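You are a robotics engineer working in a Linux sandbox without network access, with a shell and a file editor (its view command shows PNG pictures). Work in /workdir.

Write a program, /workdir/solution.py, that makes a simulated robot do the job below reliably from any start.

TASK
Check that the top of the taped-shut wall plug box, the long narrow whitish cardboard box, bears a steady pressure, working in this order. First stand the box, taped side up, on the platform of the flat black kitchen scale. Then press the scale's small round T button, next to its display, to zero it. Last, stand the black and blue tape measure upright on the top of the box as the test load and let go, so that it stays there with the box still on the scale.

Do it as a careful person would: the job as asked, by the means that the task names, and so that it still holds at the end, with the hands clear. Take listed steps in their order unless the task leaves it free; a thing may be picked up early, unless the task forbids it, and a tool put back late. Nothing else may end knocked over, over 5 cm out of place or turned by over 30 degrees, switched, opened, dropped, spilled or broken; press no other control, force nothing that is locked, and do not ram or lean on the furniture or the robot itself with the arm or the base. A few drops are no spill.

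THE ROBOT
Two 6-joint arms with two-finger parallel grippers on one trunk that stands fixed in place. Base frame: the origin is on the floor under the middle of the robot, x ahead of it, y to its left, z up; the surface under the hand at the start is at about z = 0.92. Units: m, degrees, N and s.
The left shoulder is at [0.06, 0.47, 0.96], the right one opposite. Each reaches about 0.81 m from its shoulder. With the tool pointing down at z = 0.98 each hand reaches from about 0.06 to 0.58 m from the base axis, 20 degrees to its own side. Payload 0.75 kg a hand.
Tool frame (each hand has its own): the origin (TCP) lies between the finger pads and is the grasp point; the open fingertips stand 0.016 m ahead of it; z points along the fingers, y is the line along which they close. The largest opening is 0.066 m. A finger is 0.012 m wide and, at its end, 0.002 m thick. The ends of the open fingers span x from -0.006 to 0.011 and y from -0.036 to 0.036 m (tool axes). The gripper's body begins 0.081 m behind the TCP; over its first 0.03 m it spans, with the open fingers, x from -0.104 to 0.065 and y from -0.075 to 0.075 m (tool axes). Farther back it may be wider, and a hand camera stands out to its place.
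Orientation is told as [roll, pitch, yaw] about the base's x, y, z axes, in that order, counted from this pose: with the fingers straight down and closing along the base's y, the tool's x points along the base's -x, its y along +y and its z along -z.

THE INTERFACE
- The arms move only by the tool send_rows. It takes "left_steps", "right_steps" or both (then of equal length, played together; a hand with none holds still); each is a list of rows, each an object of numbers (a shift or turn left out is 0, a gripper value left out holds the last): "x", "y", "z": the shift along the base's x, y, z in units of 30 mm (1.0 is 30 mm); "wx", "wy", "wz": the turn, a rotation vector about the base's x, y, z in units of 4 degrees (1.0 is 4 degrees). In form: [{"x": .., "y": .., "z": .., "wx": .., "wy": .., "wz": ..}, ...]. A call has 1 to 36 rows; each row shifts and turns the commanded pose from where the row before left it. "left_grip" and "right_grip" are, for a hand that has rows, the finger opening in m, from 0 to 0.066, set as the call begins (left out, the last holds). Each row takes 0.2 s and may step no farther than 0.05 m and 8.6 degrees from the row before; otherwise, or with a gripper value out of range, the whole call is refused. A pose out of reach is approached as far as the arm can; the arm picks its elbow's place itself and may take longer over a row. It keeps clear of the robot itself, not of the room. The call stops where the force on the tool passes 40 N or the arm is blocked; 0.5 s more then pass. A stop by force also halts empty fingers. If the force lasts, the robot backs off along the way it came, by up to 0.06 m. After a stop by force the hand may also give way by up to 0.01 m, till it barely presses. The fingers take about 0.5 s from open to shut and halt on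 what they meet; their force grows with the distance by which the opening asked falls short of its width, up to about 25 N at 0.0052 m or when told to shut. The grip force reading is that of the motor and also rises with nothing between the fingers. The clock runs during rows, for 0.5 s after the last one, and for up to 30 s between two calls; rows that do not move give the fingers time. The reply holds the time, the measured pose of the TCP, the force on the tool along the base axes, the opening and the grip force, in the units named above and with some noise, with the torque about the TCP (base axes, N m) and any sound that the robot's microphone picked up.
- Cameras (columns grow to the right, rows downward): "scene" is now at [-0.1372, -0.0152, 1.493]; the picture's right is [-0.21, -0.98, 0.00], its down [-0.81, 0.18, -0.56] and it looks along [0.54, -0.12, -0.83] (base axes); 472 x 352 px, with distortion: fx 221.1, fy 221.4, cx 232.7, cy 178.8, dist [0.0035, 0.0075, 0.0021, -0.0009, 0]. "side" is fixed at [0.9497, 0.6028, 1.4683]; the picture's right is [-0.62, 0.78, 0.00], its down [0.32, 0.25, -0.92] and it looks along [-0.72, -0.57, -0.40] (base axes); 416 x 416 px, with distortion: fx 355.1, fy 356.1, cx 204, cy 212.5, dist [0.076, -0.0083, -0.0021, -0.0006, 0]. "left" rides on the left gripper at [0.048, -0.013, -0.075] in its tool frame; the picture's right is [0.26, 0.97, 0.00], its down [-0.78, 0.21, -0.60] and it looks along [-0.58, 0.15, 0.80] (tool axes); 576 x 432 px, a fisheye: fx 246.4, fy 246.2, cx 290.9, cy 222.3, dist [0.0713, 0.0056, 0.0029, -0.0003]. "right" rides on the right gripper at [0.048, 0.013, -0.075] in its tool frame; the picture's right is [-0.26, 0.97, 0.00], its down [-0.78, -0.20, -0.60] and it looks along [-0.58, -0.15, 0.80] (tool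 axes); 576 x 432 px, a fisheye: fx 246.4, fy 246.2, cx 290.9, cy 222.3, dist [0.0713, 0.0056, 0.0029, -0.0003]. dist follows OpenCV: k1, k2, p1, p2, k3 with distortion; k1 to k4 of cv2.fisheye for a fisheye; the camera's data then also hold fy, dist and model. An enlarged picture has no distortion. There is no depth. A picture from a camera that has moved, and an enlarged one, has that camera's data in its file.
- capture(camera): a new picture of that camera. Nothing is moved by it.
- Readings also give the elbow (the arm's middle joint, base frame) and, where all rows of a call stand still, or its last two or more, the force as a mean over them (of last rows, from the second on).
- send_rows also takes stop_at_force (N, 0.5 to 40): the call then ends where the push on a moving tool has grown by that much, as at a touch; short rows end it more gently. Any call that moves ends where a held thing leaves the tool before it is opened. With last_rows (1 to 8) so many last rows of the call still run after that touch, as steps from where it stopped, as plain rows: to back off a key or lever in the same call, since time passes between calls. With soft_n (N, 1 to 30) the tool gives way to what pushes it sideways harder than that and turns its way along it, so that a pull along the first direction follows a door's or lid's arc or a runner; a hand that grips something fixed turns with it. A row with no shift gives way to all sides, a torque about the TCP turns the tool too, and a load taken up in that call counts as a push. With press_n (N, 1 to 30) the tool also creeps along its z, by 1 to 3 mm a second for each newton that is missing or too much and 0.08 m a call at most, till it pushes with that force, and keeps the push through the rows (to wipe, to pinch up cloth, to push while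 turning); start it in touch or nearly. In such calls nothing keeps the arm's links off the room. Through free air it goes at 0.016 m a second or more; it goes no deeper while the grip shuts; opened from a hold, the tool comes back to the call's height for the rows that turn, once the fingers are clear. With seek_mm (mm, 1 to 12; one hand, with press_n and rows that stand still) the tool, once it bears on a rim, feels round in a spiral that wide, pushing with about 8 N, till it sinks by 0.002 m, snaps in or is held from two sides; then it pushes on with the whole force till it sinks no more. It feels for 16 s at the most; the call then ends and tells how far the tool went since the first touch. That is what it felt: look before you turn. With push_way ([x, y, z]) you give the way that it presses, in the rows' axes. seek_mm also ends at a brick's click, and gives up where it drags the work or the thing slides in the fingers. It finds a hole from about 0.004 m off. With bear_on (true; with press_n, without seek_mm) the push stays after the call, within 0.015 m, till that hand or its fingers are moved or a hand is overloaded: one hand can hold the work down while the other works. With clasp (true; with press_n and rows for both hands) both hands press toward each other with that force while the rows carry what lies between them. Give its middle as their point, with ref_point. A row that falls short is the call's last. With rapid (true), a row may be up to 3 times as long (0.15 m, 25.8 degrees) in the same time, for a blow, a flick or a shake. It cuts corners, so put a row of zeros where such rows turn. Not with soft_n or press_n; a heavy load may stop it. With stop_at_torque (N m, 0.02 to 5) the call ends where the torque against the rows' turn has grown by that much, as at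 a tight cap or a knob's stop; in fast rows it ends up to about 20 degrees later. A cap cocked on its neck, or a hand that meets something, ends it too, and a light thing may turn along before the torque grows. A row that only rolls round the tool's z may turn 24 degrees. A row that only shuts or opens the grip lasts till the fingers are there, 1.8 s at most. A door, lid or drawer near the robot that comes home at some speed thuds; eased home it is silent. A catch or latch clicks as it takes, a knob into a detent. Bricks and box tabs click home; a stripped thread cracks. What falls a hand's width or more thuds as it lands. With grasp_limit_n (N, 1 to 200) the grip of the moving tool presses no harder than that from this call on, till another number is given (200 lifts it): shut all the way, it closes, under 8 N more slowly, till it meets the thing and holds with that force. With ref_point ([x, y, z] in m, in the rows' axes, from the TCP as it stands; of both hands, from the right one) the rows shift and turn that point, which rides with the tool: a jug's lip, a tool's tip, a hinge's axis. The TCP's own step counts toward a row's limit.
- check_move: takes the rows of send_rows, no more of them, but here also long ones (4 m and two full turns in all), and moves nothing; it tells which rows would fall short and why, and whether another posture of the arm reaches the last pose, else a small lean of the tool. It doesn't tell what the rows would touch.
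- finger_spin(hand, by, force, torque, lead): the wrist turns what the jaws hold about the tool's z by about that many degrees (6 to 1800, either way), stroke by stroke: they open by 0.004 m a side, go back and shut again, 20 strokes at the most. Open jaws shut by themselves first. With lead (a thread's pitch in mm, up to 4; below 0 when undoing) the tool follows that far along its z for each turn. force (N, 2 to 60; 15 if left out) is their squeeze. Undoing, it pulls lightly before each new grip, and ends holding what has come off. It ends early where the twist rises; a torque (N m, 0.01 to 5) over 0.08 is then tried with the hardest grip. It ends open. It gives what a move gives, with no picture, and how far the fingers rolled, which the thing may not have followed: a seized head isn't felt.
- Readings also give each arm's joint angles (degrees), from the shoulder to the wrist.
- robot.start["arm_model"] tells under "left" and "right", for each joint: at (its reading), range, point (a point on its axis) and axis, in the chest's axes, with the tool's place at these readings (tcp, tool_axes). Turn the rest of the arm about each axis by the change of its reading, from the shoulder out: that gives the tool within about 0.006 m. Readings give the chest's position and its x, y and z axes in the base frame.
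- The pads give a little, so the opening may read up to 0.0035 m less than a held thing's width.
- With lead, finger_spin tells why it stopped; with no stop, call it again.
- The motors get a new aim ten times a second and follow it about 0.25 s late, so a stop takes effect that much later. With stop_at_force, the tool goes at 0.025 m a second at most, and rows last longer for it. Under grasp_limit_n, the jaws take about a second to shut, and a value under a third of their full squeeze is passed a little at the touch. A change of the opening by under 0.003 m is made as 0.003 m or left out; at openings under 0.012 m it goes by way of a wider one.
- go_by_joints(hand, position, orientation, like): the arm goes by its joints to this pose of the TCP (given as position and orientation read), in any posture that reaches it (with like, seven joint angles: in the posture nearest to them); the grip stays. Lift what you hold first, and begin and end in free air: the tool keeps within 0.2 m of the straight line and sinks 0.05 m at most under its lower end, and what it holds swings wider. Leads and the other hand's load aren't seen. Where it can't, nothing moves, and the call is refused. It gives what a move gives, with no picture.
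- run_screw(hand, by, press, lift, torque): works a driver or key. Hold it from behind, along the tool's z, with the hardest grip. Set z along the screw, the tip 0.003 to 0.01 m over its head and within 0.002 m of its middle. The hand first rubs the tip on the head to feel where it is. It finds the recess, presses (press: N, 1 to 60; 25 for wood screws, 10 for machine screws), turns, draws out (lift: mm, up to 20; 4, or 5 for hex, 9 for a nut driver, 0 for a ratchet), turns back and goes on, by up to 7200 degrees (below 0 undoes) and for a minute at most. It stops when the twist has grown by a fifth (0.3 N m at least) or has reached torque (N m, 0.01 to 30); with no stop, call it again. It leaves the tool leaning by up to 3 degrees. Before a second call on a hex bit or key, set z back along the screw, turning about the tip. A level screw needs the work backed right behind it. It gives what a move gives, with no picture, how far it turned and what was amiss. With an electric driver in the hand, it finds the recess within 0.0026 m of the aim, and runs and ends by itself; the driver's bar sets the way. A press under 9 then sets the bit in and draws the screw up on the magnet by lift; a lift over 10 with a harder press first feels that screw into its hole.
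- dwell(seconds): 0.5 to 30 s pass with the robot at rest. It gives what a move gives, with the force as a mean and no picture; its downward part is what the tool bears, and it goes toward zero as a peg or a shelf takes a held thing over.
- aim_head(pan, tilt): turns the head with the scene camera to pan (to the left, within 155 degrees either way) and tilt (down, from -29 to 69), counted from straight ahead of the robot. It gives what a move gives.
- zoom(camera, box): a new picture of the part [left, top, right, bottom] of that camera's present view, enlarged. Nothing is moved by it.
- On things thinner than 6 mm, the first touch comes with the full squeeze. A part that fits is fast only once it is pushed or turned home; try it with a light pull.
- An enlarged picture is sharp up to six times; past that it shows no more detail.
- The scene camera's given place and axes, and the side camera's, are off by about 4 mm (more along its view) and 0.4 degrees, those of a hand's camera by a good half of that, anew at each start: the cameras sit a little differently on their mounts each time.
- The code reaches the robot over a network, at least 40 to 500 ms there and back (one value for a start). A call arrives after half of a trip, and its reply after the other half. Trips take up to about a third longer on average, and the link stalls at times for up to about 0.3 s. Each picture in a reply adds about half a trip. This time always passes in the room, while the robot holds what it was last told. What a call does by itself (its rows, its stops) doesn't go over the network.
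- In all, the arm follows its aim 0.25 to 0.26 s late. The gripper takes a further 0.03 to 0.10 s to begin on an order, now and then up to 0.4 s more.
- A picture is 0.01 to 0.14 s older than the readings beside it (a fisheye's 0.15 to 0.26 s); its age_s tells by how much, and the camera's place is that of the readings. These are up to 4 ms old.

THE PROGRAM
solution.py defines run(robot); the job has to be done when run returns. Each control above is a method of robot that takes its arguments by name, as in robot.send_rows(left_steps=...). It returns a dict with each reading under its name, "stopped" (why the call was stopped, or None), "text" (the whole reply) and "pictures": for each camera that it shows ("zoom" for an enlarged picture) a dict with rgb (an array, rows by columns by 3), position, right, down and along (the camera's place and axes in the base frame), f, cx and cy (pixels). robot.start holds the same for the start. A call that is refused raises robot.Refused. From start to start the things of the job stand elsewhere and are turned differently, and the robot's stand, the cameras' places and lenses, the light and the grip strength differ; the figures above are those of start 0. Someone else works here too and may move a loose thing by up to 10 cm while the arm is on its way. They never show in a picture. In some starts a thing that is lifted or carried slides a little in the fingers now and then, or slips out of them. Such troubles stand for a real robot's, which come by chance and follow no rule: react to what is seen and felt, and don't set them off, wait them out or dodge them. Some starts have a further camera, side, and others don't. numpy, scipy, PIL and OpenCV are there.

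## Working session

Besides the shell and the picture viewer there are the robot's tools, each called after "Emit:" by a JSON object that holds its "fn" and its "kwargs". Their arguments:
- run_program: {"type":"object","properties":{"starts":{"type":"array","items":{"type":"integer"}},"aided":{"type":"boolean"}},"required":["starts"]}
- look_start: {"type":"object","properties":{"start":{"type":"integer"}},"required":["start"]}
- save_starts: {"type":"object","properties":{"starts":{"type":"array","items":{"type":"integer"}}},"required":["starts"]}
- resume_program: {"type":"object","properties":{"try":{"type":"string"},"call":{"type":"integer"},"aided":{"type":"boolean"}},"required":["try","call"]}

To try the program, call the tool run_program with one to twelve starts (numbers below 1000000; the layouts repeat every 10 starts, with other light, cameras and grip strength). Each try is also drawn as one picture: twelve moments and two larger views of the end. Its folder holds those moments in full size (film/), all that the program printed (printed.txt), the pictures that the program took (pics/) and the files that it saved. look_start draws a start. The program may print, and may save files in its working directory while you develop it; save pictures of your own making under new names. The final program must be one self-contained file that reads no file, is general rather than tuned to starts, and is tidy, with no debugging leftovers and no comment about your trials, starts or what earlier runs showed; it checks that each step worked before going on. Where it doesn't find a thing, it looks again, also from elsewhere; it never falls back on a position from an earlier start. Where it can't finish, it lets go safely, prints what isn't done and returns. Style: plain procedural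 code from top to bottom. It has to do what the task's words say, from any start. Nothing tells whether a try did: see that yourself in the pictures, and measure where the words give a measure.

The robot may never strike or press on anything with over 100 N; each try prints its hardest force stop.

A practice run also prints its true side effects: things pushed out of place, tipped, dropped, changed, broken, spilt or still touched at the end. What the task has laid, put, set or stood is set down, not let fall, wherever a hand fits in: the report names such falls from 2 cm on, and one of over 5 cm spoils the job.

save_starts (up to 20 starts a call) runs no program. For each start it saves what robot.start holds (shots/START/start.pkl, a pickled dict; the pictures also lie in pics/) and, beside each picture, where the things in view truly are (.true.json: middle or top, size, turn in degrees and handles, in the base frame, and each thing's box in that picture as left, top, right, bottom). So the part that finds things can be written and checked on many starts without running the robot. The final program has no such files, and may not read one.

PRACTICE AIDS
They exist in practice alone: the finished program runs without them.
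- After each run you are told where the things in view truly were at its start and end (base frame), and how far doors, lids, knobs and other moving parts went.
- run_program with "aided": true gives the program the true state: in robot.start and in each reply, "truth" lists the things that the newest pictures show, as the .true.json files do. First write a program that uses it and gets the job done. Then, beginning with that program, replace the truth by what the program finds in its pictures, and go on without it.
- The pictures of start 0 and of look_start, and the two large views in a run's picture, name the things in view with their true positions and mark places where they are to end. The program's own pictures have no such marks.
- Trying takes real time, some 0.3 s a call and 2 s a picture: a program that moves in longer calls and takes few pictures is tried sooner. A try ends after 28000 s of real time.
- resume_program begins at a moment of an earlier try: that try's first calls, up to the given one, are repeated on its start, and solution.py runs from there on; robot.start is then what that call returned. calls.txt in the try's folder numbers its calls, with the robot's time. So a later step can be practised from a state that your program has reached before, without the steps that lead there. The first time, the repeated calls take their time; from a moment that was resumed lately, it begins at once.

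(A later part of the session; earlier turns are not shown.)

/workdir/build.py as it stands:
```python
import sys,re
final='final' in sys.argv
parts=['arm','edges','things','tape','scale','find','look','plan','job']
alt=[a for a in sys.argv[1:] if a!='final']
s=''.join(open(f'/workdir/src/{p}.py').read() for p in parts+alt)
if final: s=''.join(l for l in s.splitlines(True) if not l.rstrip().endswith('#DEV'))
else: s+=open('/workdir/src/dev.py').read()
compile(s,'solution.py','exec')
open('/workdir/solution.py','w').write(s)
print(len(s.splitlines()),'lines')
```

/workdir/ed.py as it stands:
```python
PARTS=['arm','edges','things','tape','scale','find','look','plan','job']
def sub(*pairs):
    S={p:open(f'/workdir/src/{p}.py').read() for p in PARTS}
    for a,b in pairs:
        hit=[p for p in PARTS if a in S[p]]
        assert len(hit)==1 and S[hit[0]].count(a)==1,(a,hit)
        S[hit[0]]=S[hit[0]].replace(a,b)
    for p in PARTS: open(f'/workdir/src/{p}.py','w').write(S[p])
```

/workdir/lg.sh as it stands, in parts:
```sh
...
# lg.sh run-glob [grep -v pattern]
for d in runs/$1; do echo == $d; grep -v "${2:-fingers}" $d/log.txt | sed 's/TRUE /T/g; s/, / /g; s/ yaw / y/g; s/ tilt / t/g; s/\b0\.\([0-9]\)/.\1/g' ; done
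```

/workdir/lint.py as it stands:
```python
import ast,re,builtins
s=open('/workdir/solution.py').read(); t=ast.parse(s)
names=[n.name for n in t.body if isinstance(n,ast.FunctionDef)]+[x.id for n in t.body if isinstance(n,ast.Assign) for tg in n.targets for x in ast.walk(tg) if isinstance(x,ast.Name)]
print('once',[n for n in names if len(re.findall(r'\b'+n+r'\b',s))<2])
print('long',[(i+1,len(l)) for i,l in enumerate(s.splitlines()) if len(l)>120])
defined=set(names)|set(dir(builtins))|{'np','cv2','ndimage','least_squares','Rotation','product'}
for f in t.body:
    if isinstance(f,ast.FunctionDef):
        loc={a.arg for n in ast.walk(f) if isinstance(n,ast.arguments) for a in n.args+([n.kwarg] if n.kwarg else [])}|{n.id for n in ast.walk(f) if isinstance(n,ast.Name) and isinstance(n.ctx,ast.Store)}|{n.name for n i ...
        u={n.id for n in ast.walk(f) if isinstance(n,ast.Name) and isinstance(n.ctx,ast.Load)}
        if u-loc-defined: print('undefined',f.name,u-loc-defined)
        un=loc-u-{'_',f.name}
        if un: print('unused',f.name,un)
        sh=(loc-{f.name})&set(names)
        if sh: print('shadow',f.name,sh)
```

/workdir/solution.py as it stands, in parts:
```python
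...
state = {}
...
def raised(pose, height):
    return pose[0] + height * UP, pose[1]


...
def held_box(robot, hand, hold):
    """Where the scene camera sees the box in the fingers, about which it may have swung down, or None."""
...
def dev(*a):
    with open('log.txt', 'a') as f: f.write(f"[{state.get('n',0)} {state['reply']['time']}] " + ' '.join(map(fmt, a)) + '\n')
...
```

Emit:
{"fn": "run_program", "kwargs": {"starts": [520,521,522,523,524,525,526,527,528,529,537,547], "aided": true}}

```text
start 520: the program ran to its end; ended at 236 s after 140 calls; force stops 0; side effects: none; picture: runs/020_start520/film.png
truly, at the start (base frame, m): wall plug box middle [0.335, 0.104, 0.965], turned 167.0 degrees; kitchen scale pan top [0.548, -0.1, 0.938], turned -90.0 degrees; kitchen scale tare button middle [0.444, -0.155, 0.939], slid to -0.0 (shut 0.0, open 0.002); tape measure middle [0.3, -0.288, 0.953], turned 4.0 degrees; kitchen scale middle [0.53, -0.1, 0.929], turned -90.0 degrees; screw batten middle [0.58, 0.28, 0.942], turned -88.0 degrees; dented board middle [0.59, -0.42, 0.929], turned -89.0 degrees
truly, at the end (base frame, m): wall plug box middle [0.536, -0.091, 0.983], turned 130.0 degrees; kitchen scale pan top [0.548, -0.1, 0.938], turned -90.0 degrees; kitchen scale tare button middle [0.444, -0.155, 0.939], slid to -0.0 (shut 0.0, open 0.002); tape measure middle [0.54, -0.087, 1.061], turned 41.0 degrees; left batten screw middle [0.576, 0.39, 0.975], slid to 0.0 (shut 0.0, open 0.022); sanding block middle [0.55, -0.67, 0.936], turned -5.0 degrees; dented board middle [0.59, -0.42, 0.929], turned -89.0 degrees
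truly, parts that move: kitchen scale tare button slides from 0 (shut) to 2 (open) mm: -0 at the start, -0 to 2 on the way, -0 at the end; driver bit turns from 0 (shut) to 360 (open) degrees: 0 at the start, 0 to 0 on the way, 0 at the end; right batten screw slides from 0 (shut) to 22 (open) mm: 0 at the start, 0 to 0 on the way, 0 at the end; left batten screw slides from 0 (shut) to 22 (open) mm: 0 at the start, 0 to 0 on the way, 0 at the end; middle batten screw slides from 0 (shut) to 22 (open) mm: 22 at the start, 22 to 22 on the way, 22 at the end
Done: the tape measure stands on the box on the zeroed scale.

start 521: the program ran to its end; ended at 222 s after 145 calls; force stops 0; side effects: none; picture: runs/020_start521/film.png
truly, at the start (base frame, m): wall plug box middle [0.379, 0.318, 0.965], turned -15.0 degrees; kitchen scale pan top [0.548, 0.0, 0.938], turned -90.0 degrees; kitchen scale tare button middle [0.444, -0.055, 0.939], slid to -0.0 (shut 0.0, open 0.002); tape measure middle [0.419, -0.259, 0.953], turned 104.0 degrees; sanding block middle [0.55, -0.57, 0.936], turned -5.0 degrees; kitchen scale middle [0.53, 0.0, 0.929], turned -90.0 degrees; right batten screw middle [0.584, 0.27, 0.975], slid to 0.0 (shut 0.0, open 0.022); dented board middle [0.59, -0.32, 0.929], turned -89.0 degrees
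truly, at the end (base frame, m): wall plug box middle [0.536, 0.008, 0.983], turned -48.0 degrees; kitchen scale pan top [0.548, 0.0, 0.938], turned -90.0 degrees; kitchen scale tare button middle [0.444, -0.055, 0.939], slid to -0.0 (shut 0.0, open 0.002); tape measure middle [0.533, 0.006, 1.061], turned 49.0 degrees; sanding block middle [0.55, -0.57, 0.936], turned -5.0 degrees; screw batten middle [0.58, 0.38, 0.942], turned -88.0 degrees; microwave power dial middle [0.577, -0.84, 1.114], turned to 180.0 degrees (shut 0.0, open 180.0)
truly, parts that move: kitchen scale tare button slides from 0 (shut) to 2 (open) mm: -0 at the start, -0 to 2 on the way, -0 at the end; right batten screw slides from 0 (shut) to 22 (open) mm: 0 at the start, 0 to 0 on the way, 0 at the end; microwave power dial turns from 0 (shut) to 180 (open) degrees: 180 at the start, 180 to 180 on the way, 180 at the end; left batten screw slides from 0 (shut) to 22 (open) mm: 0 at the start, 0 to 0 on the way, 0 at the end; middle batten screw slides from 0 (shut) to 22 (open) mm: 22 at the start, 22 to 22 on the way, 22 at the end
Done: the tape measure stands on the box on the zeroed scale.

start 522: the program ran to its end; ended at 245 s after 165 calls; force stops 0; side effects: none; picture: runs/020_start522/film.png
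truly, at the start (base frame, m): wall plug box middle [0.324, 0.254, 0.965], turned 26.0 degrees; kitchen scale pan top [0.548, 0.0, 0.938], turned -90.0 degrees; kitchen scale tare button middle [0.444, -0.055, 0.939], slid to -0.0 (shut 0.0, open 0.002); tape measure middle [0.352, -0.126, 0.953], turned 39.0 degrees; sanding block middle [0.55, -0.57, 0.936], turned -5.0 degrees; right batten screw middle [0.584, 0.27, 0.975], slid to 0.0 (shut 0.0, open 0.022); kitchen scale middle [0.53, 0.0, 0.929], turned -90.0 degrees; dented board middle [0.59, -0.32, 0.929], turned -89.0 degrees; screw batten middle [0.58, 0.38, 0.942], turned -88.0 degrees
truly, at the end (base frame, m): wall plug box middle [0.54, 0.006, 0.983], turned -52.0 degrees; kitchen scale pan top [0.548, 0.0, 0.938], turned -90.0 degrees; kitchen scale tare button middle [0.444, -0.055, 0.939], slid to -0.0 (shut 0.0, open 0.002); tape measure middle [0.54, 0.004, 1.061], turned 38.0 degrees; sanding block middle [0.55, -0.57, 0.936], turned -5.0 degrees; screw batten middle [0.58, 0.38, 0.942], turned -88.0 degrees; microwave power dial middle [0.577, -0.84, 1.114], turned to 180.0 degrees (shut 0.0, open 180.0)
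truly, parts that move: kitchen scale tare button slides from 0 (shut) to 2 (open) mm: -0 at the start, -0 to 2 on the way, -0 at the end; right batten screw slides from 0 (shut) to 22 (open) mm: 0 at the start, 0 to 0 on the way, 0 at the end; microwave power dial turns from 0 (shut) to 180 (open) degrees: 180 at the start, 180 to 180 on the way, 180 at the end; left batten screw slides from 0 (shut) to 22 (open) mm: 0 at the start, 0 to 0 on the way, 0 at the end; middle batten screw slides from 0 (shut) to 22 (open) mm: 22 at the start, 22 to 22 on the way, 22 at the end
Done: the tape measure stands on the box on the zeroed scale.

start 523: the program ran to its end; ended at 279 s after 172 calls; force stops 0; side effects: none; picture: runs/020_start523/film.png
truly, at the start (base frame, m): wall plug box middle [0.449, 0.148, 0.965], turned -6.0 degrees; kitchen scale pan top [0.548, 0.0, 0.938], turned -90.0 degrees; kitchen scale tare button middle [0.444, -0.055, 0.939], slid to -0.0 (shut 0.0, open 0.002); tape measure middle [0.325, -0.235, 0.953], turned -38.0 degrees; kitchen scale middle [0.53, 0.0, 0.929], turned -90.0 degrees
truly, at the end (base frame, m): wall plug box middle [0.542, 0.008, 0.983], turned -50.0 degrees; kitchen scale pan top [0.548, 0.0, 0.938], turned -90.0 degrees; kitchen scale tare button middle [0.444, -0.055, 0.939], slid to -0.0 (shut 0.0, open 0.002); tape measure middle [0.539, 0.004, 1.061], turned 39.0 degrees; left batten screw middle [0.576, 0.49, 0.975], slid to 0.0 (shut 0.0, open 0.022); sanding block middle [0.55, -0.57, 0.936], turned -5.0 degrees; screw batten middle [0.58, 0.38, 0.942], turned -88.0 degrees; microwave power dial middle [0.576, -0.841, 1.114], turned to 180.0 degrees (shut 0.0, open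 180.0)
truly, parts that move: kitchen scale tare button slides from 0 (shut) to 2 (open) mm: -0 at the start, -0 to 2 on the way, -0 at the end; left batten screw slides from 0 (shut) to 22 (open) mm: 0 at the start, 0 to 0 on the way, 0 at the end; microwave power dial turns from 0 (shut) to 180 (open) degrees: 180 at the start, 180 to 180 on the way, 180 at the end; middle batten screw slides from 0 (shut) to 22 (open) mm: 22 at the start, 22 to 22 on the way, 22 at the end; right batten screw slides from 0 (shut) to 22 (open) mm: 0 at the start, 0 to 0 on the way, 0 at the end
Done: the tape measure stands on the box on the zeroed scale.

start 524: the program ran to its end; ended at 277 s after 147 calls; force stops 0; side effects: none; picture: runs/020_start524/film.png
truly, at the start (base frame, m): wall plug box middle [0.301, 0.195, 0.965], turned -56.0 degrees; kitchen scale pan top [0.548, 0.0, 0.938], turned -90.0 degrees; kitchen scale tare button middle [0.444, -0.055, 0.939], slid to -0.0 (shut 0.0, open 0.002); tape measure middle [0.307, -0.214, 0.953], turned 178.0 degrees; right batten screw middle [0.584, 0.27, 0.975], slid to 0.0 (shut 0.0, open 0.022); kitchen scale middle [0.53, 0.0, 0.929], turned -90.0 degrees; screw batten middle [0.58, 0.38, 0.942], turned -88.0 degrees; dented board middle [0.59, -0.32, 0.929], turned -89.0 degrees
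truly, at the end (base frame, m): wall plug box middle [0.541, 0.006, 0.983], turned -51.0 degrees; kitchen scale pan top [0.548, 0.0, 0.938], turned -90.0 degrees; kitchen scale tare button middle [0.444, -0.055, 0.939], slid to -0.0 (shut 0.0, open 0.002); tape measure middle [0.546, 0.01, 1.061], turned -139.0 degrees; sanding block middle [0.55, -0.57, 0.936], turned -5.0 degrees; screw batten middle [0.58, 0.38, 0.942], turned -88.0 degrees; microwave power dial middle [0.577, -0.84, 1.114], turned to 180.0 degrees (shut 0.0, open 180.0)
truly, parts that move: kitchen scale tare button slides from 0 (shut) to 2 (open) mm: -0 at the start, -0 to 2 on the way, -0 at the end; right batten screw slides from 0 (shut) to 22 (open) mm: 0 at the start, 0 to 0 on the way, 0 at the end; left batten screw slides from 0 (shut) to 22 (open) mm: 0 at the start, 0 to 0 on the way, 0 at the end; microwave power dial turns from 0 (shut) to 180 (open) degrees: 180 at the start, 180 to 180 on the way, 180 at the end; middle batten screw slides from 0 (shut) to 22 (open) mm: 22 at the start, 22 to 22 on the way, 22 at the end
Done: the tape measure stands on the box on the zeroed scale.

start 525: the program ran to its end; ended at 400 s after 213 calls; force stops 0; side effects: none; picture: runs/020_start525/film.png
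truly, at the start (base frame, m): wall plug box middle [0.295, 0.211, 0.965], turned -118.0 degrees; kitchen scale pan top [0.548, 0.1, 0.938], turned -90.0 degrees; kitchen scale tare button middle [0.444, 0.045, 0.939], slid to -0.0 (shut 0.0, open 0.002); tape measure middle [0.332, -0.11, 0.953], turned 178.0 degrees; sanding block middle [0.55, -0.47, 0.936], turned -5.0 degrees; kitchen scale middle [0.53, 0.1, 0.929], turned -90.0 degrees; microwave power dial middle [0.577, -0.74, 1.114], turned to 180.0 degrees (shut 0.0, open 180.0); microwave timer dial middle [0.577, -0.74, 1.017], turned to -0.0 degrees (shut 0.0, open 300.0); decorator sponge middle [0.65, -0.55, 0.94]; dented board middle [0.59, -0.22, 0.929], turned -89.0 degrees
truly, at the end (base frame, m): wall plug box middle [0.531, 0.103, 0.983], turned -50.0 degrees; kitchen scale pan top [0.548, 0.1, 0.938], turned -90.0 degrees; kitchen scale tare button middle [0.444, 0.045, 0.939], slid to -0.0 (shut 0.0, open 0.002); tape measure middle [0.535, 0.111, 1.061], turned 140.0 degrees; sanding block middle [0.55, -0.47, 0.936], turned -5.0 degrees; microwave power dial middle [0.577, -0.74, 1.114], turned to 180.0 degrees (shut 0.0, open 180.0); screw batten middle [0.58, 0.48, 0.942], turned -88.0 degrees; microwave timer dial middle [0.577, -0.74, 1.017], turned to -0.0 degrees (shut 0.0, open 300.0)
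truly, parts that move: kitchen scale tare button slides from 0 (shut) to 2 (open) mm: -0 at the start, -0 to 2 on the way, -0 at the end; microwave power dial turns from 0 (shut) to 180 (open) degrees: 180 at the start, 180 to 180 on the way, 180 at the end; microwave timer dial turns from 0 (shut) to 300 (open) degrees: -0 at the start, -0 to -0 on the way, -0 at the end; left batten screw slides from 0 (shut) to 22 (open) mm: 0 at the start, 0 to 0 on the way, 0 at the end; right batten screw slides from 0 (shut) to 22 (open) mm: 0 at the start, 0 to 0 on the way, 0 at the end; middle batten screw slides from 0 (shut) to 22 (open) mm: 22 at the start, 22 to 22 on the way, 22 at the end
Done: the tape measure stands on the box on the zeroed scale.

start 526: the program ran to its end; ended at 350 s after 208 calls; force stops 0; side effects: none; picture: runs/020_start526/film.png
truly, at the start (base frame, m): wall plug box middle [0.496, 0.339, 0.965], turned -97.0 degrees; kitchen scale pan top [0.598, 0.05, 0.938], turned -90.0 degrees; kitchen scale tare button middle [0.494, -0.005, 0.939], slid to -0.0 (shut 0.0, open 0.002); tape measure middle [0.415, -0.211, 0.953], turned -7.0 degrees; kitchen scale middle [0.58, 0.05, 0.929], turned -90.0 degrees; right batten screw middle [0.634, 0.32, 0.975], slid to 0.0 (shut 0.0, open 0.022)
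truly, at the end (base frame, m): wall plug box middle [0.591, 0.059, 0.983], turned -49.0 degrees; kitchen scale pan top [0.598, 0.05, 0.938], turned -90.0 degrees; kitchen scale tare button middle [0.494, -0.005, 0.939], slid to -0.0 (shut 0.0, open 0.002); tape measure middle [0.594, 0.061, 1.061], turned -39.0 degrees; sanding block middle [0.6, -0.52, 0.936], turned -5.0 degrees; screw batten middle [0.63, 0.43, 0.942], turned -88.0 degrees
truly, parts that move: kitchen scale tare button slides from 0 (shut) to 2 (open) mm: -0 at the start, -0 to 2 on the way, -0 at the end; right batten screw slides from 0 (shut) to 22 (open) mm: 0 at the start, 0 to 0 on the way, 0 at the end; microwave power dial turns from 0 (shut) to 180 (open) degrees: 180 at the start, 180 to 180 on the way, 180 at the end; left batten screw slides from 0 (shut) to 22 (open) mm: 0 at the start, 0 to 0 on the way, 0 at the end; middle batten screw slides from 0 (shut) to 22 (open) mm: 22 at the start, 22 to 22 on the way, 22 at the end; driver bit turns from 0 (shut) to 360 (open) degrees: 0 at the start, 0 to 0 on the way, 0 at the end; cordless screwdriver trigger slides from 0 (shut) to 8 (open) mm: -0 at the start, -0 to -0 on the way, -0 at the end; driver direction switch turns from -10 (shut) to 10 (open) degrees: -10 at the start, -10 to -10 on the way, -10 at the end
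Done: the tape measure stands on the box on the zeroed scale.

start 527: the program ran to its end; ended at 237 s after 160 calls; force stops 0; side effects: none; picture: runs/020_start527/film.png
truly, at the start (base frame, m): wall plug box middle [0.333, 0.248, 0.965], turned 109.0 degrees; kitchen scale pan top [0.548, 0.0, 0.938], turned -90.0 degrees; kitchen scale tare button middle [0.444, -0.055, 0.939], slid to -0.0 (shut 0.0, open 0.002); tape measure middle [0.434, -0.291, 0.953], turned -55.0 degrees; kitchen scale middle [0.53, 0.0, 0.929], turned -90.0 degrees; right batten screw middle [0.584, 0.27, 0.975], slid to 0.0 (shut 0.0, open 0.022); dented board middle [0.59, -0.32, 0.929], turned -89.0 degrees
truly, at the end (base frame, m): wall plug box middle [0.536, 0.007, 0.983], turned 130.0 degrees; kitchen scale pan top [0.548, 0.0, 0.938], turned -90.0 degrees; kitchen scale tare button middle [0.444, -0.055, 0.939], slid to -0.0 (shut 0.0, open 0.002); tape measure middle [0.533, 0.003, 1.061], turned 37.0 degrees; sanding block middle [0.55, -0.57, 0.936], turned -5.0 degrees; middle batten screw middle [0.58, 0.38, 0.953], slid to 0.022 (shut 0.0, open 0.022); screw batten middle [0.58, 0.38, 0.942], turned -88.0 degrees; microwave power dial middle [0.576, -0.841, 1.114], turned to 180.0 degrees (shut 0.0, open 180.0); dented board middle [0.59, -0.32, 0.929], turned -89.0 degrees
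truly, parts that move: kitchen scale tare button slides from 0 (shut) to 2 (open) mm: -0 at the start, -0 to 2 on the way, -0 at the end; right batten screw slides from 0 (shut) to 22 (open) mm: 0 at the start, 0 to 0 on the way, 0 at the end; microwave power dial turns from 0 (shut) to 180 (open) degrees: 180 at the start, 180 to 180 on the way, 180 at the end; middle batten screw slides from 0 (shut) to 22 (open) mm: 22 at the start, 22 to 22 on the way, 22 at the end; left batten screw slides from 0 (shut) to 22 (open) mm: 0 at the start, 0 to 0 on the way, 0 at the end
Done: the tape measure stands on the box on the zeroed scale.

start 528: the program ran to its end; ended at 270 s after 150 calls; force stops 0; side effects: none; picture: runs/020_start528/film.png
truly, at the start (base frame, m): wall plug box middle [0.377, 0.143, 0.965], turned -178.0 degrees; kitchen scale pan top [0.548, -0.1, 0.938], turned -90.0 degrees; kitchen scale tare button middle [0.444, -0.155, 0.939], slid to -0.0 (shut 0.0, open 0.002); tape measure middle [0.439, -0.293, 0.953], turned -122.0 degrees; kitchen scale middle [0.53, -0.1, 0.929], turned -90.0 degrees; left batten screw middle [0.576, 0.39, 0.975], slid to 0.0 (shut 0.0, open 0.022); screw batten middle [0.58, 0.28, 0.942], turned -88.0 degrees; driver bit middle [0.715, 0.51, 1.134], turned to 0.0 degrees (shut 0.0, open 360.0); dented board middle [0.59, -0.42, 0.929], turned -89.0 degrees; right batten screw middle [0.584, 0.17, 0.975], slid to 0.0 (shut 0.0, open 0.022)
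truly, at the end (base frame, m): wall plug box middle [0.537, -0.092, 0.983], turned 130.0 degrees; kitchen scale pan top [0.548, -0.1, 0.938], turned -90.0 degrees; kitchen scale tare button middle [0.444, -0.155, 0.939], slid to -0.0 (shut 0.0, open 0.002); tape measure middle [0.536, -0.091, 1.061], turned -140.0 degrees; left batten screw middle [0.576, 0.39, 0.975], slid to 0.0 (shut 0.0, open 0.022); sanding block middle [0.55, -0.67, 0.936], turned -5.0 degrees; dented board middle [0.59, -0.42, 0.929], turned -89.0 degrees; driver bit middle [0.715, 0.51, 1.134], turned to 0.0 degrees (shut 0.0, open 360.0)
truly, parts that move: kitchen scale tare button slides from 0 (shut) to 2 (open) mm: -0 at the start, -0 to 2 on the way, -0 at the end; left batten screw slides from 0 (shut) to 22 (open) mm: 0 at the start, 0 to 0 on the way, 0 at the end; driver bit turns from 0 (shut) to 360 (open) degrees: 0 at the start, 0 to 0 on the way, 0 at the end; right batten screw slides from 0 (shut) to 22 (open) mm: 0 at the start, 0 to 0 on the way, 0 at the end; middle batten screw slides from 0 (shut) to 22 (open) mm: 22 at the start, 22 to 22 on the way, 22 at the end
Done: the tape measure stands on the box on the zeroed scale.

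start 529: the program ran to its end; ended at 282 s after 148 calls; force stops 0; side effects: none; picture: runs/020_start529/film.png
truly, at the start (base frame, m): wall plug box middle [0.303, 0.226, 0.965], turned -109.0 degrees; kitchen scale pan top [0.548, 0.0, 0.938], turned -90.0 degrees; kitchen scale tare button middle [0.444, -0.055, 0.939], slid to -0.0 (shut 0.0, open 0.002); tape measure middle [0.358, -0.282, 0.953], turned -40.0 degrees; right batten screw middle [0.584, 0.27, 0.975], slid to 0.0 (shut 0.0, open 0.022); kitchen scale middle [0.53, 0.0, 0.929], turned -90.0 degrees; screw batten middle [0.58, 0.38, 0.942], turned -88.0 degrees
truly, at the end (base frame, m): wall plug box middle [0.539, 0.008, 0.983], turned -60.0 degrees; kitchen scale pan top [0.548, 0.0, 0.938], turned -90.0 degrees; kitchen scale tare button middle [0.444, -0.055, 0.939], slid to -0.0 (shut 0.0, open 0.002); tape measure middle [0.534, -0.003, 1.061], turned 38.0 degrees; sanding block middle [0.55, -0.57, 0.936], turned -5.0 degrees; screw batten middle [0.58, 0.38, 0.942], turned -88.0 degrees; microwave power dial middle [0.577, -0.84, 1.114], turned to 180.0 degrees (shut 0.0, open 180.0)
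truly, parts that move: kitchen scale tare button slides from 0 (shut) to 2 (open) mm: -0 at the start, -0 to 2 on the way, -0 at the end; right batten screw slides from 0 (shut) to 22 (open) mm: 0 at the start, 0 to 0 on the way, 0 at the end; microwave power dial turns from 0 (shut) to 180 (open) degrees: 180 at the start, 180 to 180 on the way, 180 at the end; middle batten screw slides from 0 (shut) to 22 (open) mm: 22 at the start, 22 to 22 on the way, 22 at the end; left batten screw slides from 0 (shut) to 22 (open) mm: 0 at the start, 0 to 0 on the way, 0 at the end
Done: the tape measure stands on the box on the zeroed scale.

start 537: the program ran to its end; ended at 256 s after 152 calls; force stops 0; side effects: none; picture: runs/020_start537/film.png
truly, at the start (base frame, m): wall plug box middle [0.333, 0.248, 0.965], turned 109.0 degrees; kitchen scale pan top [0.548, 0.0, 0.938], turned -90.0 degrees; kitchen scale tare button middle [0.444, -0.055, 0.939], slid to -0.0 (shut 0.0, open 0.002); tape measure middle [0.434, -0.291, 0.953], turned -55.0 degrees; right batten screw middle [0.584, 0.27, 0.975], slid to 0.0 (shut 0.0, open 0.022); kitchen scale middle [0.53, 0.0, 0.929], turned -90.0 degrees; screw batten middle [0.58, 0.38, 0.942], turned -88.0 degrees; dented board middle [0.59, -0.32, 0.929], turned -89.0 degrees
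truly, at the end (base frame, m): wall plug box middle [0.543, 0.007, 0.983], turned 119.0 degrees; kitchen scale pan top [0.548, 0.0, 0.938], turned -90.0 degrees; kitchen scale tare button middle [0.444, -0.055, 0.939], slid to -0.0 (shut 0.0, open 0.002); tape measure middle [0.541, 0.002, 1.061], turned 38.0 degrees; sanding block middle [0.55, -0.57, 0.936], turned -5.0 degrees; middle batten screw middle [0.58, 0.38, 0.953], slid to 0.022 (shut 0.0, open 0.022); screw batten middle [0.58, 0.38, 0.942], turned -88.0 degrees; microwave power dial middle [0.577, -0.84, 1.114], turned to 180.0 degrees (shut 0.0, open 180.0); dented board middle [0.59, -0.32, 0.929], turned -89.0 degrees
truly, parts that move: kitchen scale tare button slides from 0 (shut) to 2 (open) mm: -0 at the start, -0 to 2 on the way, -0 at the end; right batten screw slides from 0 (shut) to 22 (open) mm: 0 at the start, 0 to 0 on the way, 0 at the end; microwave power dial turns from 0 (shut) to 180 (open) degrees: 180 at the start, 180 to 180 on the way, 180 at the end; middle batten screw slides from 0 (shut) to 22 (open) mm: 22 at the start, 22 to 22 on the way, 22 at the end; left batten screw slides from 0 (shut) to 22 (open) mm: 0 at the start, 0 to 0 on the way, 0 at the end
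Done: the tape measure stands on the box on the zeroed scale.

start 547: the program ran to its end; ended at 232 s after 149 calls; force stops 0; side effects: none; picture: runs/020_start547/film.png
truly, at the start (base frame, m): wall plug box middle [0.333, 0.248, 0.965], turned 109.0 degrees; kitchen scale pan top [0.548, 0.0, 0.938], turned -90.0 degrees; kitchen scale tare button middle [0.444, -0.055, 0.939], slid to -0.0 (shut 0.0, open 0.002); tape measure middle [0.434, -0.291, 0.953], turned -55.0 degrees; sanding block middle [0.55, -0.57, 0.936], turned -5.0 degrees; kitchen scale middle [0.53, 0.0, 0.929], turned -90.0 degrees; dented board middle [0.59, -0.32, 0.929], turned -89.0 degrees; right batten screw middle [0.584, 0.27, 0.975], slid to 0.0 (shut 0.0, open 0.022)
truly, at the end (base frame, m): wall plug box middle [0.542, 0.007, 0.983], turned 129.0 degrees; kitchen scale pan top [0.548, 0.0, 0.938], turned -90.0 degrees; kitchen scale tare button middle [0.444, -0.055, 0.939], slid to -0.0 (shut 0.0, open 0.002); tape measure middle [0.543, 0.003, 1.061], turned 37.0 degrees; sanding block middle [0.55, -0.57, 0.936], turned -5.0 degrees; left batten screw middle [0.576, 0.49, 0.975], slid to 0.0 (shut 0.0, open 0.022); middle batten screw middle [0.58, 0.38, 0.953], slid to 0.022 (shut 0.0, open 0.022); screw batten middle [0.58, 0.38, 0.942], turned -88.0 degrees; dented board middle [0.59, -0.32, 0.929], turned -89.0 degrees; microwave power dial middle [0.577, -0.84, 1.114], turned to 180.0 degrees (shut 0.0, open 180.0)
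truly, parts that move: kitchen scale tare button slides from 0 (shut) to 2 (open) mm: -0 at the start, -0 to 2 on the way, -0 at the end; right batten screw slides from 0 (shut) to 22 (open) mm: 0 at the start, 0 to 0 on the way, 0 at the end; left batten screw slides from 0 (shut) to 22 (open) mm: 0 at the start, 0 to 0 on the way, 0 at the end; middle batten screw slides from 0 (shut) to 22 (open) mm: 22 at the start, 22 to 22 on the way, 22 at the end; microwave power dial turns from 0 (shut) to 180 (open) degrees: 180 at the start, 180 to 180 on the way, 180 at the end
Done: the tape measure stands on the box on the zeroed scale.
```

```bash
cd /workdir && cp -r src src_020 && python3 odd.py '020_*' 3 | cut -c1-150; for s in 522 523 527; do echo $s; grep 'SLID\|STOP\|plan\|grip\|left T' runs/020_start$s/log.txt | sed 's/TRUE /T/g; s/, / /g; s/\b0\./\./g; s/<.*>//' | cut -c1-80; done
```

```text
== 020_start520 |zBl|lP|zTr|l scale=0.95 box=0.90 tape=0.96 fing=0.70 hbox=0.86 held=0.77 hscale=0.85 htape=0.93 seat=0.96
== 020_start521 |zBl|lP|zTr|l scale=0.99 box=0.88 tape=0.96 fing=0.73 hbox=0.85 held=0.89 hscale=1.00 htape=0.91 seat=0.94
== 020_start522 |zBl|zBl|lP|zTr|l scale=0.97 box=0.07 tape=0.96 fing=0.75 hbox=0.07 held=0.94 hscale=0.99 htape=0.94 seat=0.96
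    18 hand sees box <[.3249 .2541 .9748] [-1.7 -1.7 27.3]> .07059 T[.385 .331 .965] yaw 27.0 tilt 0 z [.92 1.01]
    24 box <[.531 .0428 .9762] [.0 .1 -52.8]> .075
    24 box <[.5452 .0322 .9856] [.8 6.3 -62.5]> .1
== 020_start523 |zBl|zBl|lP|zTr|l scale=1.00 box=0.03 tape=0.96 fing=0.76 hbox=0.51 held=0.82 hscale=0.97 htape=0.97 seat=0.97
    24 hand sees box <[.454 .1364 .9657] [.4 .7 176.0]> .5068 T[.373 .141 .965] yaw -5.0 tilt 0 z [.92 1.01]
    30 box <[.5554 -.0267 .9868] [-.0 .1 126.3]> .04167
    30 box <[.5485 .0075 .98] [.0 -2.9 124.6]> .025
== 020_start524 |zBl|lP|zTr|l scale=0.99 box=0.92 tape=0.97 fing=0.79 hbox=1.00 held=0.91 hscale=0.88 htape=0.96 seat=0.96
== 020_start525 |zBl|zBl|lP|zTr|zTl|l scale=0.80 box=0.04 tape=0.97 fing=0.77 hbox=0.48 held=0.88 hscale=0.91 htape=0.96 seat=0.98
    21 hand sees box <[.2932 .2174 .9631] [2.9 .6 62.4]> .4773 T[.322 .259 .965] yaw -117.0 tilt 0 z [.92 1.01]
    27 box <[.5235 .1154 .9786] [-.0 -.1 125.2]> .04167
    27 box <[.5293 .1145 .9771] [1.0 -6.3 130.6]> .04167
== 020_start526 |zBl|lP|zTr|zTl|l scale=0.96 box=0.80 tape=0.96 fing=0.75 hbox=0.91 held=0.90 hscale=1.00 htape=0.91 seat=0.89
== 020_start527 |zBl|lP|zTr|l scale=0.97 box=0.90 tape=0.97 fing=0.73 hbox=0.93 held=0.95 hscale=0.86 htape=0.97 seat=0.95
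== 020_start528 |zBl|lP|zTr|l scale=0.96 box=0.89 tape=0.99 fing=0.75 hbox=0.88 held=0.75 hscale=0.77 htape=0.96 seat=0.98
== 020_start529 |zBl|lP|zTr|l scale=0.97 box=0.92 tape=0.97 fing=0.75 hbox=1.00 held=0.80 hscale=0.86 htape=0.96 seat=0.96
== 020_start537 |zBl|lP|zTr|l scale=1.00 box=0.92 tape=0.97 fing=0.71 hbox=0.97 held=0.96 hscale=0.82 htape=0.97 seat=0.95
== 020_start547 |zBl|lP|zTr|l scale=1.00 box=0.91 tape=0.97 fing=0.77 hbox=0.94 held=0.93 hscale=0.88 htape=0.97 seat=0.94
522
[11 5.8] plan box left 
[21 40.4] left T[.385 .331 .965] yaw 27.0 tilt 0 z [.92 1.01]
[28 40.4] plan box left 
[45 78.6] grip .0587 14.9  T[.386 .33 .965] yaw 27.0 tilt 0 z [.92 1.01]
[83 128.9] left T[.54 .006 .983] yaw -52.0 tilt 0 z [.938 1.028]
[118 177.1] plan tape right 
[135 205.3] grip .0317 20  T[.355 -.129 .953] yaw 39.0 tilt 0 z [.92 .987]
[159 239.6] left T[.54 .004 1.061] yaw 38.0 tilt 1 z [1.027 1.095]
523
[11 11.0] plan box left 
[27 58.5] left T[.373 .141 .965] yaw -5.0 tilt 0 z [.92 1.01]
[34 58.5] plan box left 
[51 94.4] grip .0588 14  T[.373 .142 .965] yaw -6.0 tilt 0 z [.92 1.01]
[90 146.8] left T[.542 .008 .983] yaw -50.0 tilt 0 z [.938 1.028]
[125 197.1] plan tape right 
[142 229.2] grip .0318 21.8  T[.323 -.237 .953] yaw -39.0 tilt 1 z [.92 .987]
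[166 272.1] left T[.539 .004 1.061] yaw 39.0 tilt 1 z [1.027 1.095]
527
[11 11.0] plan box left 
[37 59.3] grip .0589 15.3  T[.331 .247 .965] yaw 110.0 tilt 0 z [.92 1.01]
[77 107.7] left T[.536 .007 .983] yaw 130.0 tilt 0 z [.938 1.028]
[112 157.1] plan tape right 
[129 189.2] grip .0318 19.1  T[.433 -.292 .953] yaw -56.0 tilt 1 z [.92 .987]
[154 232.7] left T[.533 .003 1.061] yaw 37.0 tilt 1 z [1.027 1.095]
```

```bash
cd /workdir && for s in 020_start523 020_start525 018_start3 018_start64; do echo $s; grep 'hand sees box' runs/$s/log.txt | head -4 | sed 's/TRUE /T/g; s/, / /g; s/\b0\./\./g; s/ z \[.*//' | cut -c1-130; done
```

```text
020_start523
[15 28.7] hand sees box <[.4581 .1504 .9694] [3.2 3.1 175.4]> .7763 T[.449 .148 .965] yaw -6.0 tilt 0
[18 35.1] hand sees box <[.4556 .1503 .9669] [2.0 1.3 175.7]> .974 T[.449 .148 .965] yaw -6.0 tilt 0
[21 41.1] hand sees box <[.4549 .1502 .9663] [1.1 1.0 175.7]> .96 T[.449 .148 .965] yaw -6.0 tilt 0
[24 46.9] hand sees box <[.454 .1364 .9657] [.4 .7 176.0]> .5068 T[.373 .141 .965] yaw -5.0 tilt 0
020_start525
[15 28.8] hand sees box <[.2901 .2191 .9648] [2.7 -.4 62.2]> 1 T[.295 .211 .965] yaw -118.0 tilt 0
[18 36.4] hand sees box <[.2914 .2184 .9642] [2.7 -.3 62.2]> 1 T[.295 .211 .965] yaw -118.0 tilt 0
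[21 41.9] hand sees box <[.2932 .2174 .9631] [2.9 .6 62.4]> .4773 T[.322 .259 .965] yaw -117.0 tilt 0
[35 75.9] hand sees box <[.316 .266 .9659] [2.8 .1 62.4]> 1 T[.322 .259 .965] yaw -117.0 tilt 0
018_start3
[15 30.2] hand sees box <[.456 .1553 .9656] [-.9 .8 176.2]> .9881 T[.449 .148 .965] yaw -5.0 tilt 0
[18 36.6] hand sees box <[.4566 .1502 .963] [-.3 1.5 176.8]> .4675 T[.358 .184 .965] yaw -6.0 tilt 0
[32 64.1] hand sees box <[.3687 .1912 .968] [-.7 1.7 176.0]> 1 T[.358 .184 .965] yaw -6.0 tilt 0
[35 68.8] hand sees box <[.3672 .1894 .9673] [-.6 1.7 175.7]> .9091 T[.358 .184 .965] yaw -6.0 tilt 0
018_start64
[15 29.5] hand sees box <[.2939 .2055 .9477] [1.4 -4.1 124.4]> .9855 T[.301 .195 .965] yaw -56.0 tilt 0
[18 36.3] hand sees box <[.2977 .2041 .9485] [1.3 -4.3 124.5]> 1 T[.301 .195 .965] yaw -56.0 tilt 0
[21 41.0] hand sees box <[.2958 .2048 .9423] [1.2 -4.4 125.6]> .2078 T[.387 .231 .965] yaw -55.0 tilt 0
[35 69.2] hand sees box <[.3749 .2312 .9531] [3.1 -3.1 123.6]> 1 T[.387 .231 .965] yaw -55.0 tilt 0
```

```bash
cd /workdir && python3 - <<'E'
from ed import sub
sub(('''    return raised(hold, -pose[0][2]) if match > 0.7 else hold
''','''    state["in view"] = match > 0.7
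    return raised(hold, -pose[0][2]) if state["in view"] else hold
'''),
('''        box = held_box(robot, hand, hold)
        if box is None:
            break
''','''        box = held_box(robot, hand, hold)
        state["in view"] = box is not None
        if box is None:
            break
'''),
('''    It is put back, to be taken anew, if it slides far on being lifted or if the way fails."""''',
'''    It is put back, to be taken anew, if once lifted it doesn't sit in the fingers as gripped, or if the way fails."""'''),
('''            if going and count == 0 and hold[0][2] + state["bias"][2] > gripped_at + 0.018:
                state["slides"] += 1
                dev("SLID", hold[0][2] + state["bias"][2] - gripped_at)  #DEV
                going = state["slides"] > 4
''','''            slide = hold[0][2] + state["bias"][2] - gripped_at
            if going and count == 0 and (slide > 0.018 or not state["in view"]):
                dev("SLID", slide, state["in view"])  #DEV
                state["regrips"] += 1
                going = state["regrips"] > MOST_REGRIPS
'''),
('''sag=0.0, slides=0, done=0)''','''sag=0.0, regrips=0, done=0)'''),
('''SQUEEZE = {"box": 16, "tape": 24}
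''','''SQUEEZE = {"box": 16, "tape": 24}
MOST_REGRIPS = 4
'''))
E
python3 build.py final && python3 lint.py; sed -n '/^# The job/,$p' solution.py
```

```text
1048 lines
once ['run']
long []
unused panel_edges {'eye', 'pose'}
unused scale_edges {'eye', 'pose'}
# The job

STEPS = ("standing the box on the scale", "zeroing the scale", "standing the tape measure on the box")
WIDTH = {"box": (0.054, 0.063), "tape": (0.029, 0.044)}
LOOKS = {"box": ((0.055, 0.11), (0.03, 0.075), (0.012, 0.05)), "tape": ((0.05, 0.09), (0.03, 0.05), (0.02, 0.035))}
SQUEEZE = {"box": 16, "tape": 24}
MOST_REGRIPS = 4
FINGERTIP = np.array([0.0083, 0.0, 0.0175])
WIDE, NARROW = spread_of(0.014, 0.012, 3, 3), spread_of(0.003, 0.003, 1, 1)
IN_FINGERS = np.r_[0.012, 0.012, 0.012, np.radians([2, 6, 3])]


def holding(hand, kind):
    return WIDTH[kind][0] < state["reply"][hand + "_grip_width"] < WIDTH[kind][1]


def shift_hand(robot, hand, by, step=0.012):
    return play(robot, hand, line(state[hand], (state[hand][0] + by, state[hand][1]), step))


def withdraw(robot, hand):
    """Open the fingers, draw them clear and take the arm out of the view."""
    grip(robot, hand, 0.066)
    shift_hand(robot, hand, 0.08 * UP - 0.04 * np.cross(state[hand][1][:, 1], UP))
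    park(robot, hand)


def take(robot, hand, kind, pose, hold):
    """Home in on the thing with the hand's camera and grip it; gives the hold as it came out, or None."""
    play(robot, hand, swing(hand, state[hand], standoff(pose, hold, 0.04, 0.15)))
    looks = LOOKS[kind]
    for count, (back, up) in enumerate(looks + looks[-1:] * 5):
        nudge(robot, hand, standoff(pose, hold, back, up))
        pose = seen_from_hand(robot, hand, kind, pose, NARROW if count else WIDE)
        if pose is None:
            return None
        aside = (standoff(pose, hold, back, up)[0] - read_pose(hand)[0]) @ pose[1][:, 1]
        if count >= len(looks) - 1 and abs(aside) < (0.0012 if kind == "box" else 0.003):
            break
    for share in (0.8, 0.62, 0.42, 0.2, 0, 0):
        goal = standoff(pose, hold, share * back, share * up)
        for _ in range(2):
            nudge(robot, hand, goal)
            if read_pose(hand)[0][2] - goal[0][2] < 0.008:
                break
        else:
            shift_hand(robot, hand, 0.04 * UP)
            return None
    p, R = read_pose(hand)
    hold = (p - pose[0]) @ pose[1] * [1, 0, 1], turn("z", -yaw_of(pose)) @ R
    grip(robot, hand, 0.0, 7, grasp_limit_n=SQUEEZE[kind])
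    return hold if holding(hand, kind) else None


def held_box(robot, hand, hold):
    """Where the scene camera sees the box in the fingers, about which it may have swung down, or None."""
    p, R = read_pose(hand)
    p = p - state["bias"]
    pic, fits = close_up(robot, chained((p, R), inverse(hold))[0], 0.17), []
    for droop in (0, 14, 28, 42):
        guess = chained((p, R @ turn("y", droop)), inverse(hold))
        gripper = (placed((p, R), GRIPPER) - guess[0]) @ guess[1]
        pose, share = fit_box(in_frame(pic, guess), ORIGIN, IN_FINGERS, gripper)
        fits.append((share - 0.004 * droop, share, chained(guess, pose)))
        if share > 0.8:
            break
    _, share, pose = max(fits, key=lambda fit: fit[0])
    return pose if share > 0.65 else None


def hold_on_tape(robot, hand, hold):
    """The hold as the hand's camera sees it now, for the tape measure may have slid down in the fingers."""
    pic = in_frame(hand_view(robot, hand), chained(read_pose(hand), inverse(hold)))
    starts = [(-depth * UP, turn("z", yaw)) for depth in (0.018, 0, 0.036) for yaw in (0, 180)]
    pose, match = fit_tape(pic, starts, spread_of(0.002, 0.006, 3, 2))
    state["in view"] = match > 0.7
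    return raised(hold, -pose[0][2]) if state["in view"] else hold


def level_box(robot, hand, hold):
    """Look at the held box; if it hangs, rock it level on its low edge and lift it again. True if it hung."""
    limit, lag = 10, read_pose(hand)[0][2] - state[hand][0][2]
    for count in range(12):
        box = held_box(robot, hand, hold)
        state["in view"] = box is not None
        if box is None:
            break
        grasp, far = chained(box, hold)[0], -np.sign(hold[0][0])
        edge = placed(box, BOX[None] * [far / 2, 0, -0.5])[0]
        droop = -np.degrees(np.arcsin(far * box[1][2, 0]))
        state["bias"] = read_pose(hand)[0] - grasp
        state["sag"] = max(grasp[2] - edge[2] - hold[0][2] - BOX[2] / 2, 0)
        if droop < limit or read_pose(hand)[0][2] - state[hand][0][2] > lag + 0.025:
            break
        limit = 4
        arc = spin(-far * np.radians(min(droop, 8)) * box[1][:, 1])
        if not shift_hand(robot, hand, edge + arc @ (grasp - edge) - grasp, 0.006) or not holding(hand, "box"):
            break
    if count:
        shift_hand(robot, hand, 0.035 * UP, 0.008)
    return count > 0


def carry(robot, hand, kind, hold, pose):
    """Bring the held thing to the pose; false if it doesn't get there in the fingers.

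    The bias is how far the hand's readings lie from the scene camera's view, the sag how low the box's end hangs."""
    p, R = chained(pose, hold)
    for _ in range(4):
        if not holding(hand, kind):
            break
        arrived = settle(robot, hand, (p + state["bias"] + state["sag"] * UP, R))
        hung = kind == "box" and holding(hand, kind) and level_box(robot, hand, hold)
        if arrived and not hung:
            return holding(hand, kind)
    return False


def scale_in_place(robot, scale):
    seen = None if read_display(robot, scale) else find(robot, scale_guesses, check_scale)
    return seen is None or np.linalg.norm((seen[0] - scale[0])[:2]) < 0.015


def aim_at_box(robot, hand, hold, box):
    """Correct the aim by where the hand's camera sees the box past the tape measure; false if the box has gone."""
    tape = placed(chained(read_pose(hand), inverse(hold)), 1.15 * CORNERS * HALF["tape"])
    seen = seen_from_hand(robot, hand, "box", (box[0] + state["bias"], box[1]), WIDE, tape)
    if seen:
        state["bias"] = seen[0] - box[0] + (seen[1][:, 2] - UP) * (BOX[2] / 2 + HALF["tape"][2])
        return True
    seen = find(robot, box_guesses, check_box, box)
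    return seen is None or np.linalg.norm((seen[0] - box[0])[:2]) < 0.015


def set_down(robot, hand, scale):
    """Lower in small steps till the scale shows a load or the hand sinks no more."""
    watch = scale is not None and read_display(robot, scale) == "zero"
    heights, patience = [read_pose(hand)[0][2]], 6 if watch else 4
    while len(heights) < 50 and shift_hand(robot, hand, -0.004 * UP):
        heights.append(read_pose(hand)[0][2])
        if watch and read_display(robot, scale) == "load":
            shift_hand(robot, hand, -(0.008 + state["sag"]) * UP, 0.004)
            break
        if len(heights) > patience and heights[-1 - patience] - heights[-1] < 0.006:
            break


def move(robot, kind, start, plan, scale, box):
    """Take the box or the tape measure along the planned route and stand it down.

    It is put back, to be taken anew, if once lifted it doesn't sit in the fingers as gripped, or if the way fails."""
    hand, hold, (lifted, entry, hover), goal = plan
    staging = goal[0][2] < BENCH + HALF[kind][2] + 0.005
    legs = 5 if kind == "box" and not staging else 1
    route = [lifted] + [(p, goal[1]) for p in np.linspace(entry[0], hover[0], legs + 1)]
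    hold = take(robot, hand, kind, start, hold)
    if hold:
        state["bias"], state["sag"] = read_pose(hand)[0] - chained(start, hold)[0], 0.0
        gripped_at = hold[0][2] + state["bias"][2]
        for count, pose in enumerate(route):
            going = carry(robot, hand, kind, hold, pose)
            if going and kind == "tape":
                hold = hold_on_tape(robot, hand, hold)
            slide = hold[0][2] + state["bias"][2] - gripped_at
            if going and count == 0 and (slide > 0.018 or not state["in view"]):
                state["regrips"] += 1
                going = state["regrips"] > MOST_REGRIPS
            if going and not staging and kind == "box" and count > 0:
                going = scale_in_place(robot, scale)
            if going and not staging and kind == "tape" and count == 1:
                going = aim_at_box(robot, hand, hold, box)
            if not going:
                goal, staging = start, True
                for pose in route[:min(count, 2)][::-1]:
                    carry(robot, hand, kind, hold, pose)
                break
        carry(robot, hand, kind, hold, raised(goal, 0.015))
        if holding(hand, kind):
            set_down(robot, hand, None if staging else scale)
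    withdraw(robot, hand)


def press_button(robot, scale, box, depth):
    """Home in on the T button, press it with the shut fingertips and let go; false if it wasn't reached."""
    hand, holds = "right", []
    for azimuth, tilt in product((20, 30, 40), range(15, 51, 5)):
        R = tool_axes(azimuth, tilt)
        hold = BUTTON - 0.002 * heading(azimuth) - R @ FINGERTIP, R
        near = 0.025 - gap(placed(chained(scale, hold), GRIPPER[2:]), "box", box)
        effort = max(strain(hand, standoff(scale, hold, 0, 0.02)), 0.7)
        holds.append((effort + 30 * max(near, 0) + 0.003 * azimuth, hold))
    hold = min(holds, key=lambda option: option[0])[1]
    play(robot, hand, swing(hand, state[hand], standoff(scale, hold, 0.05, 0.14)))
    for count, (back, up) in enumerate(((0.04, 0.09), (0.02, 0.05), (0, 0.02), (0, 0.012), (0, 0.006))):
        nudge(robot, hand, standoff(scale, hold, back, up))
        scale = seen_from_hand(robot, hand, "scale", scale, NARROW if count else WIDE)
        if scale is None:
            break
        if count == 1:
            grip(robot, hand, 0.0)
    else:
        nudge(robot, hand, standoff(scale, hold, 0, 0.002))
        shift_hand(robot, hand, -depth * UP, 0.004)
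        shift_hand(robot, hand, (depth + 0.04) * UP)
    withdraw(robot, hand)
    return scale is not None


def stands_on(thing, support, reach):
    return np.abs((thing[0] - support[0]) @ support[1])[:2].max() < reach


def work(robot):
    """Look afresh each round and do the first step that is still open; gives why it can't finish, or None."""
    scale = box = tape = None
    presses, zeroed = 0, False
    for _ in range(16):
        if scale is None or read_display(robot, scale) is None:
            scale = find(robot, scale_guesses, check_scale) or (scale and (check_panel(robot, scale) or scale))
        if scale is None:
            return "the scale wasn't found"
        scale = level(scale, BENCH + SCALE_HEIGHT)
        box = find(robot, box_guesses, check_box, box)
        tape = find(robot, tape_guesses, check_tape, tape)
        shown = read_display(robot, scale)
        if box is None or tape is None:
            return "the " + ("box" if box is None else "tape measure") + " wasn't found standing"
        pan = chained(scale, (PAN, ORIGIN[1]))
        box = level(box, BENCH + BOX[2] / 2 + SCALE_HEIGHT * stands_on(box, pan, 0.07))
        loaded = tape[0][2] > box[0][2] + 0.04
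        tape = level(tape, HALF["tape"][2] + (box[0][2] + BOX[2] / 2 if loaded else BENCH))
        zeroed = zeroed or (presses > 0 and shown == "zero")
        if not stands_on(box, pan, 0.045 if zeroed else 0.03) or gap(placed(scale, BUTTON[None]), "box", box) < 0.02:
            presses, zeroed, state["done"] = 0, False, 0
            plan = None if loaded else plan_move("box", box, scale, [("tape", tape)])
            if plan is None:
                return "no hand can take the box there"
            move(robot, "box", box, plan, scale, None)
            box = plan[3]
        elif not zeroed:
            state["done"] = 1
            presses += press_button(robot, scale, box, 0.016 + 0.008 * min(presses, 4))
        elif not loaded:
            state["done"] = 2
            plan = plan_move("tape", tape, box, [("box", box)])
            if plan is None:
                return "no hand can take the tape measure there"
            move(robot, "tape", tape, plan, scale, box)
            tape = plan[3]
        else:
            return None if shown == "load" else "the scale doesn't show the test load"
    return "the step kept failing"


def run(robot):
    state.clear()
    state.update(reply=robot.start, sag=0.0, regrips=0, done=0)
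    try:
        for hand in SIDE:
            state[hand] = read_pose(hand)
            park(robot, hand)
        problem = work(robot)
    except robot.Refused as refusal:
        problem = f"a call was refused ({refusal})"
        for hand in SIDE:
            state[hand] = read_pose(hand)
            if any(holding(hand, kind) for kind in WIDTH):
                set_down(robot, hand, None)
            withdraw(robot, hand)
    if problem:
        print(f"Not done: {', '.join(STEPS[state['done']:])}; {problem}.")
    else:
        print("Done: the tape measure stands on the box on the zeroed scale.")
```

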